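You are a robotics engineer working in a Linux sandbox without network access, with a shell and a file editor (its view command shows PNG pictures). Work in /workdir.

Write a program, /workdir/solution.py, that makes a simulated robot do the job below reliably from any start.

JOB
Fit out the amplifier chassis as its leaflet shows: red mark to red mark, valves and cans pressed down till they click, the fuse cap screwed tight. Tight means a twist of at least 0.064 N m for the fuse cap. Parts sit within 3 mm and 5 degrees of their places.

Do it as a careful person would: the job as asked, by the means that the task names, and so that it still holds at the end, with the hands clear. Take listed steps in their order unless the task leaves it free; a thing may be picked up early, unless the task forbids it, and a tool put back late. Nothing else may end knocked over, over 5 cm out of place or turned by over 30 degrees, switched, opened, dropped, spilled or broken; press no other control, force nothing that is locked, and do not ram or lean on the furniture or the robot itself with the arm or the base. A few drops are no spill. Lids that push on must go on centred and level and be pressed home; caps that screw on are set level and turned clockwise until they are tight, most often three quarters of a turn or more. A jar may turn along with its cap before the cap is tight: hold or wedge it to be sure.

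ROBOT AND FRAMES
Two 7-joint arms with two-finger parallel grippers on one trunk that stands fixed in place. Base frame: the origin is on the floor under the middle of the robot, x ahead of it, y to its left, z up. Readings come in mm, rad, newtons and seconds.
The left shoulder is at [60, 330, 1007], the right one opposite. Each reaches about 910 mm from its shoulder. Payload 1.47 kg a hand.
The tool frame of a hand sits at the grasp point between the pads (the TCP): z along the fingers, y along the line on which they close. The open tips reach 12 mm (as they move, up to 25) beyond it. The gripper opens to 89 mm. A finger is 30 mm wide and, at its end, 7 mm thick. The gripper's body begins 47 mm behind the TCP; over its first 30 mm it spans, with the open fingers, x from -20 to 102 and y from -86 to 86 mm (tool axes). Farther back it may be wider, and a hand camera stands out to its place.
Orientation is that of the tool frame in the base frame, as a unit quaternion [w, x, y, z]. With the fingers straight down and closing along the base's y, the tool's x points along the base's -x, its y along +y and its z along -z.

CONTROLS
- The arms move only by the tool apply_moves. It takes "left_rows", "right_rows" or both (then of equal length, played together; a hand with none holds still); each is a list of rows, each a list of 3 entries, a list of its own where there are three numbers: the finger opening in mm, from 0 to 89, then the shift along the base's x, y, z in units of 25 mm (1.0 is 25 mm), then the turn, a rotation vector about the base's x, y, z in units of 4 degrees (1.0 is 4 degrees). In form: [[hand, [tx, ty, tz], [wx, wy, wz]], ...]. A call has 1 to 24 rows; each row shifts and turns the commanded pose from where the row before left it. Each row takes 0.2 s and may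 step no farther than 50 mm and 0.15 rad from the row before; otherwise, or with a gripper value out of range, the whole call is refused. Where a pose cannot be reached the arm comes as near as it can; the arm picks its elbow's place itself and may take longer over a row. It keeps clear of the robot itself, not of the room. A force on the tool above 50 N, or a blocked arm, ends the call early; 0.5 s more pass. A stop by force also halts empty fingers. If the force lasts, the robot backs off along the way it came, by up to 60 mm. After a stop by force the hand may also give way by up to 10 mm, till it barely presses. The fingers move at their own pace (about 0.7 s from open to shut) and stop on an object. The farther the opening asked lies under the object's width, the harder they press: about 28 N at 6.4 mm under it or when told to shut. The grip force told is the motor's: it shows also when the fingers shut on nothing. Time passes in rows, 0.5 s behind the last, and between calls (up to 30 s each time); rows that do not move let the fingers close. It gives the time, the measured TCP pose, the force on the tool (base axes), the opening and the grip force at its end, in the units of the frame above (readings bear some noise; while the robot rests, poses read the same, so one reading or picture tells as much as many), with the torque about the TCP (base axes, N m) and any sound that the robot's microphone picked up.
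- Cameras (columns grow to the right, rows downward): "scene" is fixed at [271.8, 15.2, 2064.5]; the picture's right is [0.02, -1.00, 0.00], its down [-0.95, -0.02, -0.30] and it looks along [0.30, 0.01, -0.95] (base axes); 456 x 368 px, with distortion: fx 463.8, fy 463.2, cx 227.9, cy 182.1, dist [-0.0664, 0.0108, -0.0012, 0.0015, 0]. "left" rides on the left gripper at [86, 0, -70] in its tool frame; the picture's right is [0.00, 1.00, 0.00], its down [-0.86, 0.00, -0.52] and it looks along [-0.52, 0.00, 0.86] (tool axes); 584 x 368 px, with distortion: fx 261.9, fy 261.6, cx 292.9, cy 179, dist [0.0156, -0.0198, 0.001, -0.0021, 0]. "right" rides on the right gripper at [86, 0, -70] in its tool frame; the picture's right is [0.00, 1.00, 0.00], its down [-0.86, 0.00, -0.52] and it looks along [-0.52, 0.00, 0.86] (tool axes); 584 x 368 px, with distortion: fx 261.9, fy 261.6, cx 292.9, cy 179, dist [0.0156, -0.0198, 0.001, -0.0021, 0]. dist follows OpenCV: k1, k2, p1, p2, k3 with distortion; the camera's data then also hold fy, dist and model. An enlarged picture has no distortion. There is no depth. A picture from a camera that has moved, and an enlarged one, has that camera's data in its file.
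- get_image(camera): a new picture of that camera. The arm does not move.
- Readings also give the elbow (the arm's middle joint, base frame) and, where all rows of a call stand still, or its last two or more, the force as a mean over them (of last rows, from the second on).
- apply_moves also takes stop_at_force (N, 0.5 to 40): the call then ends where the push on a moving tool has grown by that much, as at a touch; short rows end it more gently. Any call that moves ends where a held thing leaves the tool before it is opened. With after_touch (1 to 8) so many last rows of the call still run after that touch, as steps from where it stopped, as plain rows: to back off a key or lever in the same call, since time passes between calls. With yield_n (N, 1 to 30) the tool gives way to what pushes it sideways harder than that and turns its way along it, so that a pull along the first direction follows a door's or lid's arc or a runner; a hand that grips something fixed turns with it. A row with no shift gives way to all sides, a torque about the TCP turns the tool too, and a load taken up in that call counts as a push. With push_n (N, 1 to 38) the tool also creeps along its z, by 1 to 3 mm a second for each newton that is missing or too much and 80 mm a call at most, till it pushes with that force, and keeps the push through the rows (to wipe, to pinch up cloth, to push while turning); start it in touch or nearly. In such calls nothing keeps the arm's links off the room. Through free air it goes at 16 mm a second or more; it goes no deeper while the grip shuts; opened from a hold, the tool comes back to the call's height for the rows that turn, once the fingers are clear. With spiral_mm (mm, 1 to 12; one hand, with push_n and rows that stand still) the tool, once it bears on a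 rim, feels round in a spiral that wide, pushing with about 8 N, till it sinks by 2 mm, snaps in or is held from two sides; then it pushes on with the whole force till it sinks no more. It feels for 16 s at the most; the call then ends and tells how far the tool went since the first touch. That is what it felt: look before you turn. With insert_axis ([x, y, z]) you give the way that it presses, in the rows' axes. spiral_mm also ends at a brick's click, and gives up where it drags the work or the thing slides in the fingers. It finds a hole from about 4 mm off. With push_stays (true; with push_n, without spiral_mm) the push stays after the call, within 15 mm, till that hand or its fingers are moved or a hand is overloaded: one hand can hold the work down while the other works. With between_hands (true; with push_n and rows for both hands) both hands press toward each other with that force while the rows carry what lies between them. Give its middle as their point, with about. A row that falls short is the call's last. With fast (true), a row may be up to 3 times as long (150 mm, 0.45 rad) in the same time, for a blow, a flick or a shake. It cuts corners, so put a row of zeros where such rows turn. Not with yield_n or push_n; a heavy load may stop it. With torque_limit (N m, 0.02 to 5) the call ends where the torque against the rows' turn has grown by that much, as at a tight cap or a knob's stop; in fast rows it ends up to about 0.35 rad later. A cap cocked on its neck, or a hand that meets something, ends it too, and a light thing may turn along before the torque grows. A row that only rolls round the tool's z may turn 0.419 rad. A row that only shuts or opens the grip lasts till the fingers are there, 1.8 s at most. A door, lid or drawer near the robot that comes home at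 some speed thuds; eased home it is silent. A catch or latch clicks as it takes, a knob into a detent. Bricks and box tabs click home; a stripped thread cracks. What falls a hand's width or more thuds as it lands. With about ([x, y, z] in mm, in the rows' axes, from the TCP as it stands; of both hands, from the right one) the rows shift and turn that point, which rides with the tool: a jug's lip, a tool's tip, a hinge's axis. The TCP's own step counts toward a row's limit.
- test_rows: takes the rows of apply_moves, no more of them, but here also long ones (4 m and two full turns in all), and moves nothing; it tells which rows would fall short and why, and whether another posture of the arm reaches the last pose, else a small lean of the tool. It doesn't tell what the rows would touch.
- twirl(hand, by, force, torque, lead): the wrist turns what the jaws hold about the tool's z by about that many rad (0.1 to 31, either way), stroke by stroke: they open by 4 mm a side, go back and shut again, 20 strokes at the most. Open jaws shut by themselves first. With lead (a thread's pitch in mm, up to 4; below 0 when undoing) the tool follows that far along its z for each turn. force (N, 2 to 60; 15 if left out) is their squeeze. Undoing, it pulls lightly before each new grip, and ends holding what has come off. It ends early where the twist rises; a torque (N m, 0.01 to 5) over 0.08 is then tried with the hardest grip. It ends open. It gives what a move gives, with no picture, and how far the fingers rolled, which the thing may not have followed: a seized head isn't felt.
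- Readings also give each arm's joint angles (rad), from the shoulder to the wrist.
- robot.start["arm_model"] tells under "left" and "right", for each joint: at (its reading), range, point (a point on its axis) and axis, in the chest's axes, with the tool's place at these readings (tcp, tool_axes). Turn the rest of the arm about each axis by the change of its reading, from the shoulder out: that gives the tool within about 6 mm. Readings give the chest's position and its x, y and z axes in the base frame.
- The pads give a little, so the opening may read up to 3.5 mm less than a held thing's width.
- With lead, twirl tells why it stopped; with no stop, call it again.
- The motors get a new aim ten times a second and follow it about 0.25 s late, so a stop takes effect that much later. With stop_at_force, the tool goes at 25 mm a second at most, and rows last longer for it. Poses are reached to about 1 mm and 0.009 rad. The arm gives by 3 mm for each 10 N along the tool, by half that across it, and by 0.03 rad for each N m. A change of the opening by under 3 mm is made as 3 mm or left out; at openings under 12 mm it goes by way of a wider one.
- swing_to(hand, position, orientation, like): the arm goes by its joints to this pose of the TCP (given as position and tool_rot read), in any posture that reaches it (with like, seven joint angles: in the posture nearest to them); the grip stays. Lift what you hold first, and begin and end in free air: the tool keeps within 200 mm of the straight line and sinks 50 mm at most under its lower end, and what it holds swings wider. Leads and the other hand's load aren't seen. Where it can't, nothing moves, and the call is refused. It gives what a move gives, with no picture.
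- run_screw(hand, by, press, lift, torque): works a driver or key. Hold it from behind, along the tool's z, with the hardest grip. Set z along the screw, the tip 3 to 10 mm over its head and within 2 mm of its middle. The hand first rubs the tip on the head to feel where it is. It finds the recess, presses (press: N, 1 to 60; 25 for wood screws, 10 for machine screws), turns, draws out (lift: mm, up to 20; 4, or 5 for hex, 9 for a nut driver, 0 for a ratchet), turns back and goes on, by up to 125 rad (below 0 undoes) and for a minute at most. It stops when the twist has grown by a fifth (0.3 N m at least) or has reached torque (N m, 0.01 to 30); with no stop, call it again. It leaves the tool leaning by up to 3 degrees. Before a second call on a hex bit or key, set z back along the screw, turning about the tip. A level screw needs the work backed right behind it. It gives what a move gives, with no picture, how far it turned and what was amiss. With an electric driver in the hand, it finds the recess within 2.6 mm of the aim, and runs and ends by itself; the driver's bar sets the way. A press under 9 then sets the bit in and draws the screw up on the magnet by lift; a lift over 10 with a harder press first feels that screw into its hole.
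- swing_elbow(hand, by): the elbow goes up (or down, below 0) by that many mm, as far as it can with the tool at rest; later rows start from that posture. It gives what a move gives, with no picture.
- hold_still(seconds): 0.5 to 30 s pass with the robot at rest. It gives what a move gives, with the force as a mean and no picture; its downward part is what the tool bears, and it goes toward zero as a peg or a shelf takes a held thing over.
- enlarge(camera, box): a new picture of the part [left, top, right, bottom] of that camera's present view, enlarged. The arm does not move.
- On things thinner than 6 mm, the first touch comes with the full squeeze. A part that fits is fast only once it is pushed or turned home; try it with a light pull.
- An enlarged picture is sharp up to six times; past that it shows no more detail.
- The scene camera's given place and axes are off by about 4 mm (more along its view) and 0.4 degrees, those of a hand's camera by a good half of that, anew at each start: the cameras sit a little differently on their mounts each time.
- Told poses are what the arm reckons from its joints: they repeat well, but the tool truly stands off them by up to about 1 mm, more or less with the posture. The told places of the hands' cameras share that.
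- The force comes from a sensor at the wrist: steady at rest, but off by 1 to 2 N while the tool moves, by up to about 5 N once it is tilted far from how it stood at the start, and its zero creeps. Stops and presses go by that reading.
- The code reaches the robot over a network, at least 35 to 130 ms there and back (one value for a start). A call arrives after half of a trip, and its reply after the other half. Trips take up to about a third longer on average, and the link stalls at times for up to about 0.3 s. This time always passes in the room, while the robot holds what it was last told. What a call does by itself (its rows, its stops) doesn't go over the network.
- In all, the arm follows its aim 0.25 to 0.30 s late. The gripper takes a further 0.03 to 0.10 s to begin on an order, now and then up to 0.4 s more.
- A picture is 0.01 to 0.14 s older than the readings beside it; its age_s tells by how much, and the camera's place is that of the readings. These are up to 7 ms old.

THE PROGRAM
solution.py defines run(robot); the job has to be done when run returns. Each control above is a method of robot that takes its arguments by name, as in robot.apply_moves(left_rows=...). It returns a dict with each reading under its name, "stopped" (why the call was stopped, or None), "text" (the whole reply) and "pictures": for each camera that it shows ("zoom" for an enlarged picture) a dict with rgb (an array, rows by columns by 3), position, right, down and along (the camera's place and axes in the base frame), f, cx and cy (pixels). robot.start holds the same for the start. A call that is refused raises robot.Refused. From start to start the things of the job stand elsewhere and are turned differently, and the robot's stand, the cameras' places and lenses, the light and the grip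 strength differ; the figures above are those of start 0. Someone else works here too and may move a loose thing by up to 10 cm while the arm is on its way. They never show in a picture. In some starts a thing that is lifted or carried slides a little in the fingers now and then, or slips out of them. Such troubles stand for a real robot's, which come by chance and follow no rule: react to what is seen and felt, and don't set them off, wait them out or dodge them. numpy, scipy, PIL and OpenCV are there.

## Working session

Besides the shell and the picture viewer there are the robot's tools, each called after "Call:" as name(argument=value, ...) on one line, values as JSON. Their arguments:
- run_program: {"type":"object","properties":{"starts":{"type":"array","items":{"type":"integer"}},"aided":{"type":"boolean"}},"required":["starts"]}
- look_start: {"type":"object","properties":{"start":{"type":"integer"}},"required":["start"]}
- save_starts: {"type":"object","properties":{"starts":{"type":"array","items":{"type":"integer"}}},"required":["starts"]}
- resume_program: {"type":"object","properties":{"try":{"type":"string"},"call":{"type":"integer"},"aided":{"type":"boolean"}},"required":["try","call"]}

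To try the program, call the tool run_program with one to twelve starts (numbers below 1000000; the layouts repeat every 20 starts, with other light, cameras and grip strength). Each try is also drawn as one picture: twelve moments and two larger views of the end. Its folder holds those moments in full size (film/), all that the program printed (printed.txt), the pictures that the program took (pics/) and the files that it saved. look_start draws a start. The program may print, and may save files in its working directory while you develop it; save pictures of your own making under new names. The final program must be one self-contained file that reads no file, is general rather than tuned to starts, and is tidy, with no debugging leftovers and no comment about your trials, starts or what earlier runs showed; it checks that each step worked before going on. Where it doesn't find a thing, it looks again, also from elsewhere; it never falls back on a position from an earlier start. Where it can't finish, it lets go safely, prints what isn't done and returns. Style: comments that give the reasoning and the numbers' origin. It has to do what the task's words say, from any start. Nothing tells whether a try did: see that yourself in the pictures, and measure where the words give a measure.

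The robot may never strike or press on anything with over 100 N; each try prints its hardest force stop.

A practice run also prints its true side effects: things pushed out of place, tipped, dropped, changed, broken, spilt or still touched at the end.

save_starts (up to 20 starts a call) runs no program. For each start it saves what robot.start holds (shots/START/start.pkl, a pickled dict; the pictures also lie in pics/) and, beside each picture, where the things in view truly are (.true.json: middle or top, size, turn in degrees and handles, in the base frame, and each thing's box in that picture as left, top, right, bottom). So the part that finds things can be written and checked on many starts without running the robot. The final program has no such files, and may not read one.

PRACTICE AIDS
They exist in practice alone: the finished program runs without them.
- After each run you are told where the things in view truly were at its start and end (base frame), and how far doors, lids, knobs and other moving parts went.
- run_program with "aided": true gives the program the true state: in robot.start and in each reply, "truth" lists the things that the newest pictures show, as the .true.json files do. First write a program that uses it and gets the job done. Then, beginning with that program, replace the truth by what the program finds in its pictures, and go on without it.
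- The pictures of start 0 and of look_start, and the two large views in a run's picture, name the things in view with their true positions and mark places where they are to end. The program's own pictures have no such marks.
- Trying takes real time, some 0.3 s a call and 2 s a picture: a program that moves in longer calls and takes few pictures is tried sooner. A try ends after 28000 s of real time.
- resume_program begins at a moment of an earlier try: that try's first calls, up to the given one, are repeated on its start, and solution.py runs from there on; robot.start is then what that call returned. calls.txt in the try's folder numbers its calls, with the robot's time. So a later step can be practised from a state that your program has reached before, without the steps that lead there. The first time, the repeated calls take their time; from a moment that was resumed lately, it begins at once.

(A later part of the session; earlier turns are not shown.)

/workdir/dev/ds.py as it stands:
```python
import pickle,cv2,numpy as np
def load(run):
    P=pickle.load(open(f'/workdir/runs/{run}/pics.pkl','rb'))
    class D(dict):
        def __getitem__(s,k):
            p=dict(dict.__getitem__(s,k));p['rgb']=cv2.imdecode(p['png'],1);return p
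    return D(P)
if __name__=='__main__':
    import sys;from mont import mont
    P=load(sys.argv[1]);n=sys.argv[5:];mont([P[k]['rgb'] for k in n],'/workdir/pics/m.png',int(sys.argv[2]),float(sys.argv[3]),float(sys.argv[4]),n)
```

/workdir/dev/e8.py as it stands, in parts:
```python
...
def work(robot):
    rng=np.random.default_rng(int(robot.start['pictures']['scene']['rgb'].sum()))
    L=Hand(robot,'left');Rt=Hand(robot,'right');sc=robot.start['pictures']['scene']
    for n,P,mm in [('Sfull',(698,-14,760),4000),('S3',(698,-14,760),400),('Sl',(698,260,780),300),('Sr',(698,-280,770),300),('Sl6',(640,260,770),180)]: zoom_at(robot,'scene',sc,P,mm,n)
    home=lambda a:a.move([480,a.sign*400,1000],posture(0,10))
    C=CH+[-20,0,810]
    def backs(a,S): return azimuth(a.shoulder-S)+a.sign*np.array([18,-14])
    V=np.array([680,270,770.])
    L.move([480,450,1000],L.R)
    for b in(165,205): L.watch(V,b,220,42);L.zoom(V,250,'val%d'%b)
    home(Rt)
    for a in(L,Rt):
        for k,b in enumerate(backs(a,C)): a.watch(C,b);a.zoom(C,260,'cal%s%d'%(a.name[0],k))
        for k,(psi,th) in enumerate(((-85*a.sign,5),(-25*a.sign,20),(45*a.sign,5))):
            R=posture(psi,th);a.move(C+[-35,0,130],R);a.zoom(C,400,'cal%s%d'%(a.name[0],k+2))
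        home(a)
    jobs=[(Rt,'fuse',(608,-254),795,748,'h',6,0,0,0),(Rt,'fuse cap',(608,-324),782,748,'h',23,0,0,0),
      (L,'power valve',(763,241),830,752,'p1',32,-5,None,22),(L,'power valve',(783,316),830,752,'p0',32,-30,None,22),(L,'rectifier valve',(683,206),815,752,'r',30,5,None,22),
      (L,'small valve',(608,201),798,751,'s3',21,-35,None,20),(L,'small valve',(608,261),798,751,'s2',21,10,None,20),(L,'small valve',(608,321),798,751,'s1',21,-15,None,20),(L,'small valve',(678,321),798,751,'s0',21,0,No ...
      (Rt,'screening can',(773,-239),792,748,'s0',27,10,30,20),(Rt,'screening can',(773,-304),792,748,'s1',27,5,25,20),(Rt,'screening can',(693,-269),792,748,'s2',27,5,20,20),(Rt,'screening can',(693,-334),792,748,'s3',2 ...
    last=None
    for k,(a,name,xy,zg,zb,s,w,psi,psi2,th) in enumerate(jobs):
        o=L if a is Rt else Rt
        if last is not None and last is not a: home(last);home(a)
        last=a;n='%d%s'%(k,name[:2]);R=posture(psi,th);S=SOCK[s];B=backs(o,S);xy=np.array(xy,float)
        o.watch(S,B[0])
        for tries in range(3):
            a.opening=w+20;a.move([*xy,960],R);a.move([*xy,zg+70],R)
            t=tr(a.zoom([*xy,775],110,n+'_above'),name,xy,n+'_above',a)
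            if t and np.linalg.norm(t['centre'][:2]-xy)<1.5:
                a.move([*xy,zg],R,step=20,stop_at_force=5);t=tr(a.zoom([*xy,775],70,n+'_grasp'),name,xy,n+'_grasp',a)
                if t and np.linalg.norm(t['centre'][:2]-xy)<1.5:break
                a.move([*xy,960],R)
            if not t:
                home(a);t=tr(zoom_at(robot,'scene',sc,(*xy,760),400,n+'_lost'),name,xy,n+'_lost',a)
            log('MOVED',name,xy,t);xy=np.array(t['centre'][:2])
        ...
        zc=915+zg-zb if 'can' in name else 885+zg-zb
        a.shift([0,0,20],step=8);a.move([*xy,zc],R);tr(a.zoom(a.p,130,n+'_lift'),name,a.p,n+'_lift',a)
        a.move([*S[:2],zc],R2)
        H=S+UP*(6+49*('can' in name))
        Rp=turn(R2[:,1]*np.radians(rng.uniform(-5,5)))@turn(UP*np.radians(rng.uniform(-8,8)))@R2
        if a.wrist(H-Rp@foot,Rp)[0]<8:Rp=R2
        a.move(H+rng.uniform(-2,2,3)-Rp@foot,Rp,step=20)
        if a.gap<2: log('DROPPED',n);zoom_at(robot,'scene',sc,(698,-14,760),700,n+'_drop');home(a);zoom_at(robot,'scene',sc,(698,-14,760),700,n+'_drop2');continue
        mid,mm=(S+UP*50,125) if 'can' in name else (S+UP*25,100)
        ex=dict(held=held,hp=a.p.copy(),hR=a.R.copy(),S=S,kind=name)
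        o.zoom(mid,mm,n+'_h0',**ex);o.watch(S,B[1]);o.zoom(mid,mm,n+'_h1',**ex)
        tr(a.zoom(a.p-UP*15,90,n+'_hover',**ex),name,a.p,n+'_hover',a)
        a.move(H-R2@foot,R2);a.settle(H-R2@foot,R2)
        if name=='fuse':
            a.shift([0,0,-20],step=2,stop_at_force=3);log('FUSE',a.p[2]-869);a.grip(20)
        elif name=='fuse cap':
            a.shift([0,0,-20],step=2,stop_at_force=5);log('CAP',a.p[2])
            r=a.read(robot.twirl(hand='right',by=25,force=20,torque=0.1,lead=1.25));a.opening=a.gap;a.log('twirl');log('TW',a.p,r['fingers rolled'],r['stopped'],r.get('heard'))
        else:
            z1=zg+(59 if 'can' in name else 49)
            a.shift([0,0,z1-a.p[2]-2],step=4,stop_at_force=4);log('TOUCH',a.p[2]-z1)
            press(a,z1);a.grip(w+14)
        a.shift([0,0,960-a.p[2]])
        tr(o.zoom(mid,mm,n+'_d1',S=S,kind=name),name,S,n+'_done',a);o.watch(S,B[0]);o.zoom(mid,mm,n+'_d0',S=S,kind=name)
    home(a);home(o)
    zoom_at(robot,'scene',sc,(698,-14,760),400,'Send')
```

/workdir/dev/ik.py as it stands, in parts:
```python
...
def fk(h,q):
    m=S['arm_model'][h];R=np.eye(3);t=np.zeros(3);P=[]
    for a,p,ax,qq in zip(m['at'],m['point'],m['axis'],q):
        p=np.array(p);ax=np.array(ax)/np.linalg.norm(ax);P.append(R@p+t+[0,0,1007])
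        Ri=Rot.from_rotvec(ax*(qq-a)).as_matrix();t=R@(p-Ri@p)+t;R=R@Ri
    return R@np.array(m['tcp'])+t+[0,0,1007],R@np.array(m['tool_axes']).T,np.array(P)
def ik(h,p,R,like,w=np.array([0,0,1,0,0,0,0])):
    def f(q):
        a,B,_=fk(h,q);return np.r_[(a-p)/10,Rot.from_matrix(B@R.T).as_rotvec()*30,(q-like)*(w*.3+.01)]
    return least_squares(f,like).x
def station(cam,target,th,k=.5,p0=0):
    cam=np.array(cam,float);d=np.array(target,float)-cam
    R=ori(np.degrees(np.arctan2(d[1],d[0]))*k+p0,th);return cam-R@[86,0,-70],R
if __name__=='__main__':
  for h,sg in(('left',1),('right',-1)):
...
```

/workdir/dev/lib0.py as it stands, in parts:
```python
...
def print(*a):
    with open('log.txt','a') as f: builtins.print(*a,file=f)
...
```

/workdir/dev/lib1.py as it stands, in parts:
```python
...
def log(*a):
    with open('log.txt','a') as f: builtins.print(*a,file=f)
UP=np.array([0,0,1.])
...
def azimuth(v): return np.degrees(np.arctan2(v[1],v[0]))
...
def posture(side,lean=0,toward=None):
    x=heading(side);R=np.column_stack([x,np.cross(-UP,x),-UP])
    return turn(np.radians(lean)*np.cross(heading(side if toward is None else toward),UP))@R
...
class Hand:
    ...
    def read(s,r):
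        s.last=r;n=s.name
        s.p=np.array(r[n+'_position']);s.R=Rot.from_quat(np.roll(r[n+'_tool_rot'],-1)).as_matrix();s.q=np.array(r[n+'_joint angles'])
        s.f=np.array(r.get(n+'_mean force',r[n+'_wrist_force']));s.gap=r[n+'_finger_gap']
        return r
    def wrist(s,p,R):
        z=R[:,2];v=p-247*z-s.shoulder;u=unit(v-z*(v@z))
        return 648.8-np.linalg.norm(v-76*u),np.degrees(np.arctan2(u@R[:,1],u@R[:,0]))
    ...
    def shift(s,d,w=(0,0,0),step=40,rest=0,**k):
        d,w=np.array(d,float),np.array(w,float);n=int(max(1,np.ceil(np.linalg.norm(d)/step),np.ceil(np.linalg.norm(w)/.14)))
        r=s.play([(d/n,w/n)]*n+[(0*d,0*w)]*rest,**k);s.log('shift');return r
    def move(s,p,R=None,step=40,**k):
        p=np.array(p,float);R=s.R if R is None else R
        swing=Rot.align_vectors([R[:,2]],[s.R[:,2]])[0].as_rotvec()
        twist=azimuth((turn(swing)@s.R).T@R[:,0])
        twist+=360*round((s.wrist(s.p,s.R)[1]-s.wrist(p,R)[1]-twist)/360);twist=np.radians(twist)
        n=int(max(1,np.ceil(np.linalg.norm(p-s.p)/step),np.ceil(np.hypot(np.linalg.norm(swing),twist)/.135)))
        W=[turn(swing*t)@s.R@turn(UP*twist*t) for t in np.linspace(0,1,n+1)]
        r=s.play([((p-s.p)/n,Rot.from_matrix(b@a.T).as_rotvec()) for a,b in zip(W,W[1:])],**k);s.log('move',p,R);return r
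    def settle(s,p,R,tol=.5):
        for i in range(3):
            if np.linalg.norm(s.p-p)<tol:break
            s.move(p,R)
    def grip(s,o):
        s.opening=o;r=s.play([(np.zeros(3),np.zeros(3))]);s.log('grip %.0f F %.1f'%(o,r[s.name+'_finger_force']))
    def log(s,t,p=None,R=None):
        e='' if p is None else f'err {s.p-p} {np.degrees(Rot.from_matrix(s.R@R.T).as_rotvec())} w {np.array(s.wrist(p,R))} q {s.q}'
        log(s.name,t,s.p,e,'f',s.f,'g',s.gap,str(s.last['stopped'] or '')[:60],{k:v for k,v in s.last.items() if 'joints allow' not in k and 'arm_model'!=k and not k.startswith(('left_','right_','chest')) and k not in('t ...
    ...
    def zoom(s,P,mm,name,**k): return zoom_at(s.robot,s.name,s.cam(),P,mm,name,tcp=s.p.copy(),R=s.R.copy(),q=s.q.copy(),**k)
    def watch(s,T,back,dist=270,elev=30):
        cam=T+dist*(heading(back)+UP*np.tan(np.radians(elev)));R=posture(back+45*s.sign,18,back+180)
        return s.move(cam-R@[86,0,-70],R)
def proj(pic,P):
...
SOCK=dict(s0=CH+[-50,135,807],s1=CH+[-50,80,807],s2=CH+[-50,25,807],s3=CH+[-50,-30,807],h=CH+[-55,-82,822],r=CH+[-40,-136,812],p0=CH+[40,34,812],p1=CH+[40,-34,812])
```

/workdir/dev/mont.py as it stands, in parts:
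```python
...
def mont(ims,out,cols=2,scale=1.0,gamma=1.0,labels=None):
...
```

View /workdir/pics/m.png

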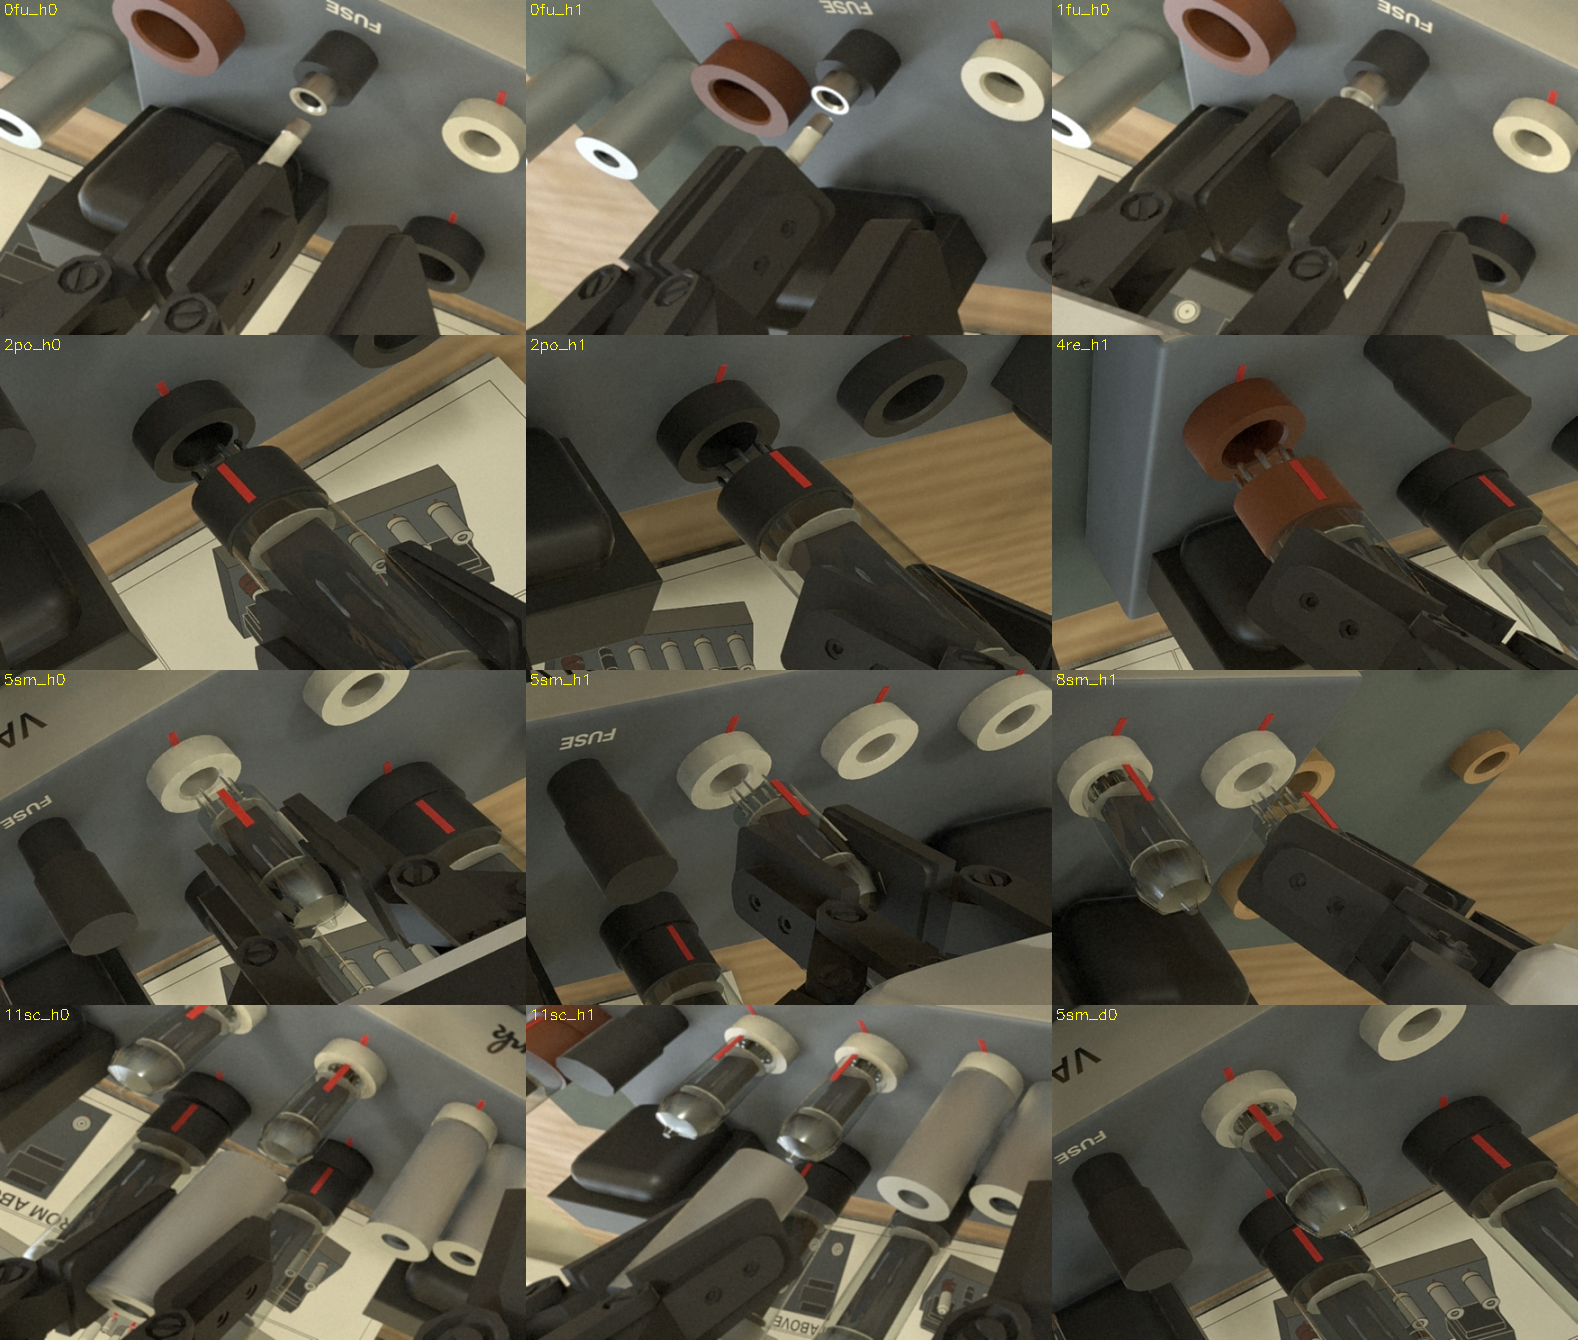

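```bash
cd /workdir/dev; cat >> ds.py <<'E'
E
cat > up.py <<'E'
import numpy as np,cv2
def upright(p,T,mm=(50,70),s=8):
    T=np.array(T,float);a=T-p['position'];D=np.linalg.norm(a);a/=D;r=np.cross(a,[0,0,1.]);r/=np.linalg.norm(r);d=np.cross(a,r)
    W,H=int(mm[0]*s),int(mm[1]*s);K=np.array([[s*D,0,W/2],[0,s*D,H/2],[0,0,1]]);K0=np.array([[p['f'],0,p['cx']],[0,p['f'],p['cy']],[0,0,1]])
    M=K@np.array([r,d,a])@np.array([p['right'],p['down'],p['along']]).T@np.linalg.inv(K0)
    return cv2.warpPerspective(p['rgb'],M,(W,H),flags=cv2.INTER_CUBIC)
E
python3 - <<'E'
from ds import load;from up import upright;from mont import mont
P=load('016_start8');n=['5sm_h0','6sm_h0','7sm_h0','8sm_h0','6sm_d0','5sm_h1','6sm_h1','7sm_h1','1fu_h0','1fu_h1']
mont([upright(P[k],P[k]['S']+[0,0,25],(40,70)) for k in n],'../pics/m.png',5,1,.65,n)
E
```

```text
(no output)
```

View /workdir/pics/m.png

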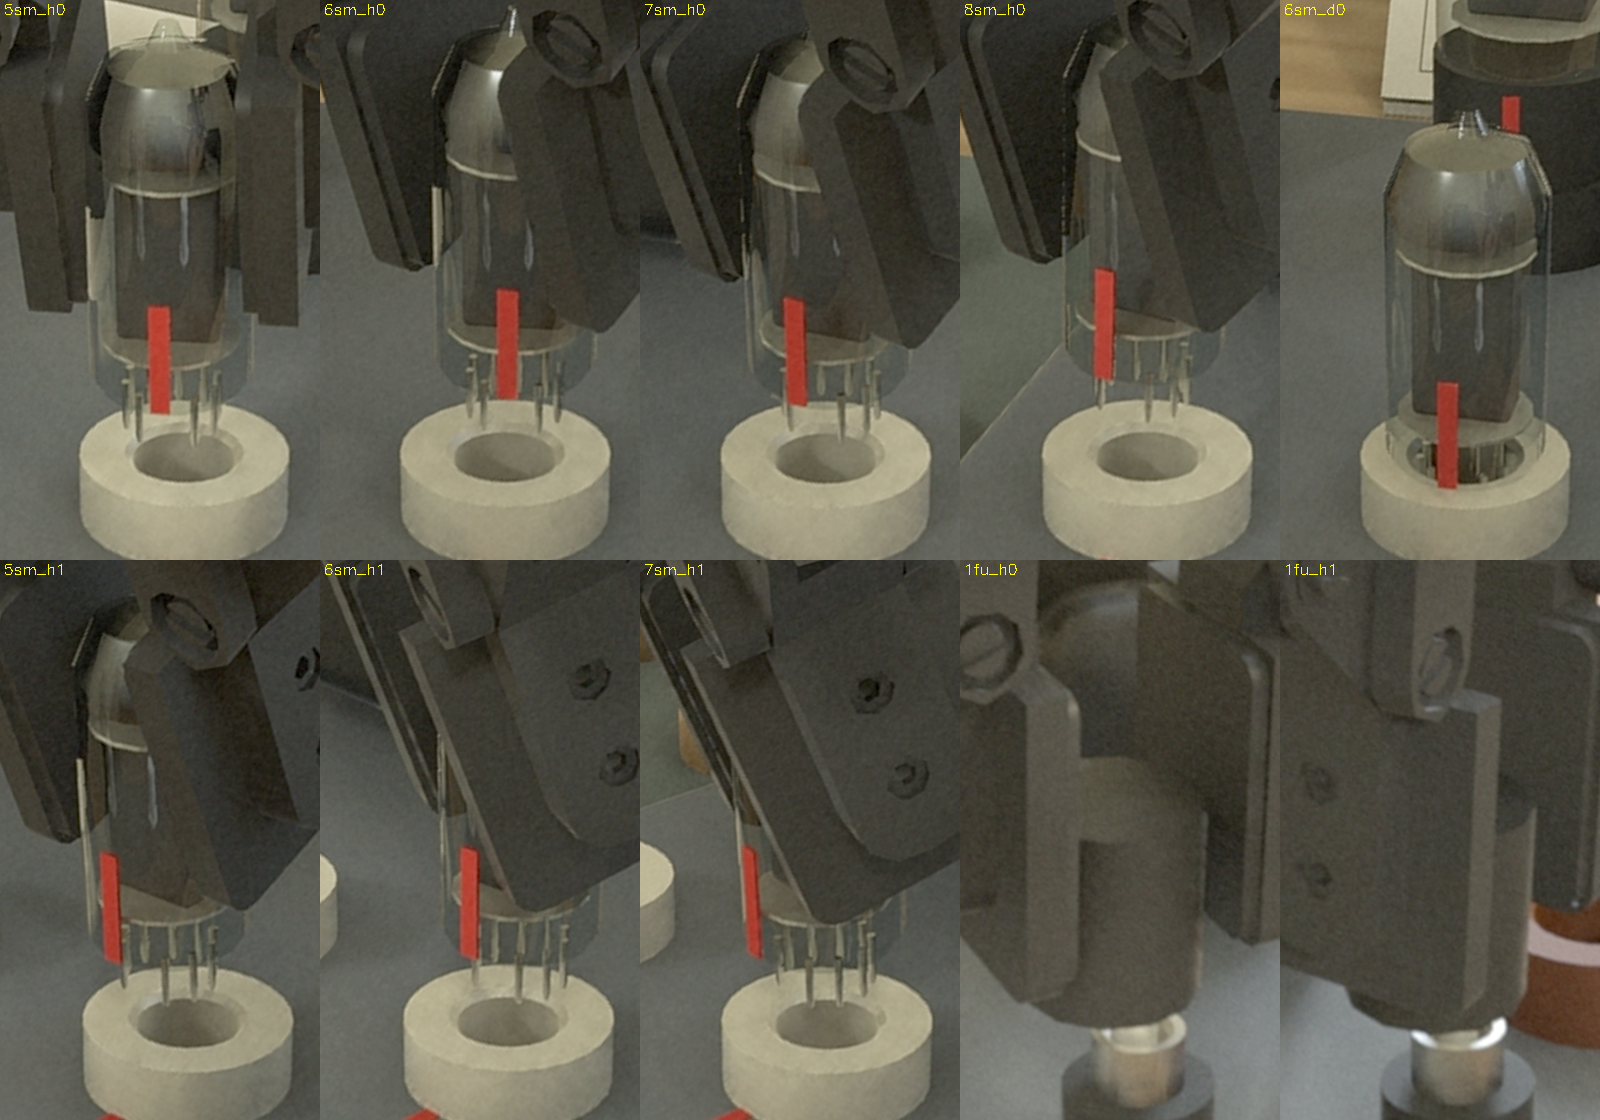

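```bash
cd /workdir/dev; python3 - <<'E'
import re
s=open('lib1.py').read()
s=s.replace("""    def settle(""","""    def like(s,p,R):
        az=azimuth(p-247*R[:,2]-s.shoulder);return np.array([-s.sign*np.radians(az),.3,0,1.8,0,1.,s.sign*np.radians(s.wrist(p,R)[1])])
    def swing(s,p,R):
        p=np.array(p,float)
        try: s.read(s.robot.swing_to(hand=s.name,position=p.tolist(),orientation=np.roll(Rot.from_matrix(R).as_quat(),1).tolist(),like=s.like(p,R).tolist()));s.log('swing',p,R)
        except s.robot.Refused as e: log('REFUSED',s.name,p,e);s.move(p,R)
    def settle(""")
s=s.replace("def watch(s,T,back,dist=270,elev=30):","def wpose(s,T,back,dist=285,elev=27):").replace("        return s.move(cam-R@[86,0,-70],R)","        return cam-R@[86,0,-70],R\n    def watch(s,*a): s.swing(*s.wpose(*a))")
open('lib1.py','w').write(s)
E
python3 - <<'E'
exec(open('lib1.py').read())
from ik import fk,ik,S
class Rb: start=S
for n in('left','right'):
    h=Hand(Rb,n);g=h.sign
    b=lambda s,k:azimuth(h.shoulder-SOCK[s])+g*(25,-3)[k]
    seq=[(h.p,h.R),(np.array([480,g*400,1000]),posture(0,10))]+[h.wpose(SOCK[s],b(s,k)) for s,k in(('p1',0),('p1',1),('p0',0),('r',0),('r',1),('s0',0),('s0',1),('h',0))]+[(np.array([480,g*400,1000]),posture(0,10))]
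    seq+=[(np.array([783,316,960.]),posture(-30,22)),(np.array([638,-150,960.]),posture(-40,22)),(np.array([608,201,960.]),posture(-20,20))] if g>0 else [(np.array([608,-254,960.]),posture(0,0)),(np.array([628,121,960.]),posture(30,20)),(np.array([773,-304,960.]),posture(0,20))]
    Q=[ik(n,p,R,h.like(p,R),np.ones(7)*.2) for p,R in seq]
    for (a,_),(c,_),q0,q1 in zip(seq,seq[1:],Q,Q[1:]):
        t=np.linspace(0,1,15)[:,None];P=np.array([fk(n,q)[0] for q in q0+(q1-q0)*t]);D=P-(a+(c-a)*t)
        print(n,c.round(),q1,'dev',D[np.argmax(np.linalg.norm(D,axis=1))].round(),'minz',P[:,2].min().round())
E
```

```text
left [ 480  400 1000] [-0.17 -0.29 -0.01  2.3   0.04  0.97 -0.2 ] dev [20. -4.  6.] minz 1000.0
left [518.  30. 909.] [ 0.68  0.16 -0.06  2.11 -0.26  0.61 -1.63] dev [42. 21.  6.] minz 909.0
left [578. 115. 909.] [ 0.35  0.18  0.03  2.1   0.1   0.55 -2.63] dev [ 0. -2. -1.] minz 908.0
left [513.  82. 909.] [ 0.58  0.06 -0.04  2.23 -0.28  0.59 -1.6 ] dev [-1. -2. -1.] minz 909.0
left [455. -39. 909.] [ 0.85  0.13 -0.06  2.14 -0.27  0.61 -1.62] dev [ 4. -1.  0.] minz 909.0
left [528.  34. 909.] [ 0.52  0.16  0.03  2.13  0.11  0.55 -2.64] dev [-0. -2. -1.] minz 908.0
left [418. 164. 904.] [ 0.43 -0.33  0.06  2.65 -0.28  0.57 -1.57] dev [1. 1. 7.] minz 904.0
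left [463. 258. 904.] [ 0.19 -0.29 -0.03  2.64  0.14  0.49 -2.72] dev [ 1. -4. -1.] minz 903.0
left [435.   7. 919.] [ 0.77 -0.02 -0.01  2.3  -0.28  0.61 -1.6 ] dev [18.  3.  1.] minz 904.0
left [ 480  400 1000] [-0.17 -0.29 -0.01  2.3   0.04  0.97 -0.2 ] dev [51.  9.  1.] minz 919.0
left [783. 316. 960.] [-0.11  0.67  0.11  1.24  0.16  0.92 -0.63] dev [15.  8. 29.] minz 960.0
left [ 638. -150.  960.] [ 0.69  0.75  0.    1.11  0.    0.89 -0.01] dev [41. -9. -1.] minz 959.0
left [608. 201. 960.] [ 0.21  0.1   0.01  2.07  0.07  0.63 -0.18] dev [36.  6. 12.] minz 960.0
right [ 480 -400 1000] [-0.17 -0.29 -0.01  2.3   0.04  0.97 -0.2 ] dev [ 24. -17.  -1.] minz 1000.0
right [ 511. -102.  909.] [ 0.54  0.03 -0.03  2.27 -0.29  0.59 -1.59] dev [ 29. -16.   2.] minz 909.0
right [ 560. -193.  909.] [ 0.24  0.05  0.02  2.26  0.12  0.52 -2.66] dev [ 0.  3. -1.] minz 908.0
right [516. -51. 909.] [ 0.64  0.12 -0.05  2.17 -0.27  0.6  -1.62] dev [ 4.  2. -1.] minz 908.0
right [ 426. -183.  909.] [ 0.38 -0.34  0.06  2.65 -0.27  0.58 -1.57] dev [ 3. -2.  7.] minz 909.0
right [ 466. -278.  909.] [ 0.13 -0.31 -0.03  2.64  0.14  0.51 -2.72] dev [ 1.  4. -1.] minz 908.0
right [442.  14. 904.] [ 0.81  0.07 -0.04  2.25 -0.29  0.58 -1.59] dev [25. -6.  4.] minz 904.0
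right [514. -61. 904.] [ 0.5   0.09  0.02  2.23  0.12  0.51 -2.65] dev [-0.  3. -1.] minz 903.0
right [ 415. -148.  919.] [ 0.48 -0.34  0.05  2.62 -0.26  0.62 -1.58] dev [-2.  3.  6.] minz 904.0
right [ 480 -400 1000] [-0.17 -0.29 -0.01  2.3   0.04  0.97 -0.2 ] dev [23.  3. -2.] minz 919.0
right [ 608. -254.  960.] [ 0.14  0.28  0.    1.7  -0.    1.16  0.14] dev [  8. -10.  11.] minz 960.0
right [628. 121. 960.] [ 0.71  0.66 -0.03  1.24 -0.05  0.89  0.18] dev [ 35. -12.   1.] minz 960.0
right [ 773. -304.  960.] [ 0.05  0.61 -0.01  1.33 -0.01  0.85  0.05] dev [34. 11. -0.] minz 960.0
```

```bash
cd /workdir/dev; python3 - <<'E'
s=open('e8.py').read()
s=s.replace("home=lambda a:a.move(","home=lambda a:a.swing(").replace("np.array([18,-14])","np.array([25,-3])").replace("    L.move([480,450,1000],L.R)\n","    home(L)\n")
s=s.replace("for b in(165,205)","for b in(160,188)").replace("R=posture(psi,th);a.move(C+[-35,0,130],R)","R=posture(psi,th);a.swing(C+[-35,0,130],R)")
s=s.replace("(608,201),798,751,'s3',21,-35,","(608,201),800,751,'s3',21,-30,").replace("(608,261),798,751,'s2',21,10,","(608,261),800,751,'s2',21,45,").replace("(608,321),798,751,'s1',21,-15,","(608,321),800,751,'s1',21,5,").replace("(678,321),798,751,'s0',21,0,","(678,321),800,751,'s0',21,25,")
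s=s.replace("(773,-239),792,748,'s0',27,10,30,20)","(773,-239),794,748,'s0',27,-20,20,20)").replace("792,748","794,748").replace("27,5,25,20","27,5,15,20").replace("27,5,20,20","27,5,10,20").replace("(693,-334),794,748,'s3',27,5,15","(693,-334),794,748,'s3',27,5,5")
s=s.replace("a.opening=w+20;a.move([*xy,960],R);","a.swing([*xy,960],R);a.opening=w+16;")
s=s.replace("(S+UP*50,125) if 'can' in name else (S+UP*25,100)","(S+UP*45,115) if 'can' in name else (S+UP*20,85)")
s=s.replace("        a.shift([0,0,960-a.p[2]])\n","        a.shift([0,0,960-a.p[2]]);a.opening=max(a.opening,60)\n").replace("if last is not None and last is not a: home(last);home(a)","if last is not None and last is not a: home(last);home(a);o.grip(89)")
open('e8.py','w').write(s)
E
cat lib1.py e8.py > ../solution.py
cat > sum8.py <<'E'
import re,sys,numpy as np
for d in sys.argv[1:]:
    print('==',d);prev={}
    for l in open(d+'/log.txt').read().split('\n'):
        if l.startswith(('MOVED','DROP','REFUSED')) or 'none' in l or 'left the tool' in l or 'reach' in l or ("'heard'" in l and 'snap' not in l): print(l[:60],l[-140:])
        m=re.match(r'TR (\w+)_(\w+) \[(.*?)\] rel \[(.*?)\] yaw (\S+) relyaw (\S+) tilt (\S+) gap (\S+) t (\S+)',l)
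        if m:
            v=prev.setdefault(m[1],{});v[m[2]]=(np.array(m[4].split(),float),float(m[6]),int(m[7]),m[8])
            if m[2]=='done':
                u=[v[k] for k in('grasp','lift','hover') if k in v]
                if np.ptp([x[0] for x in u],axis=0).max()>2.4 or np.ptp([x[1] for x in u])>2 or int(m[7])>1: print(m[1],[(x[0].round(1).tolist(),*x[1:]) for x in u],'DONE',m[3],m[5],m[7])
E
```

```text
(no output)
```

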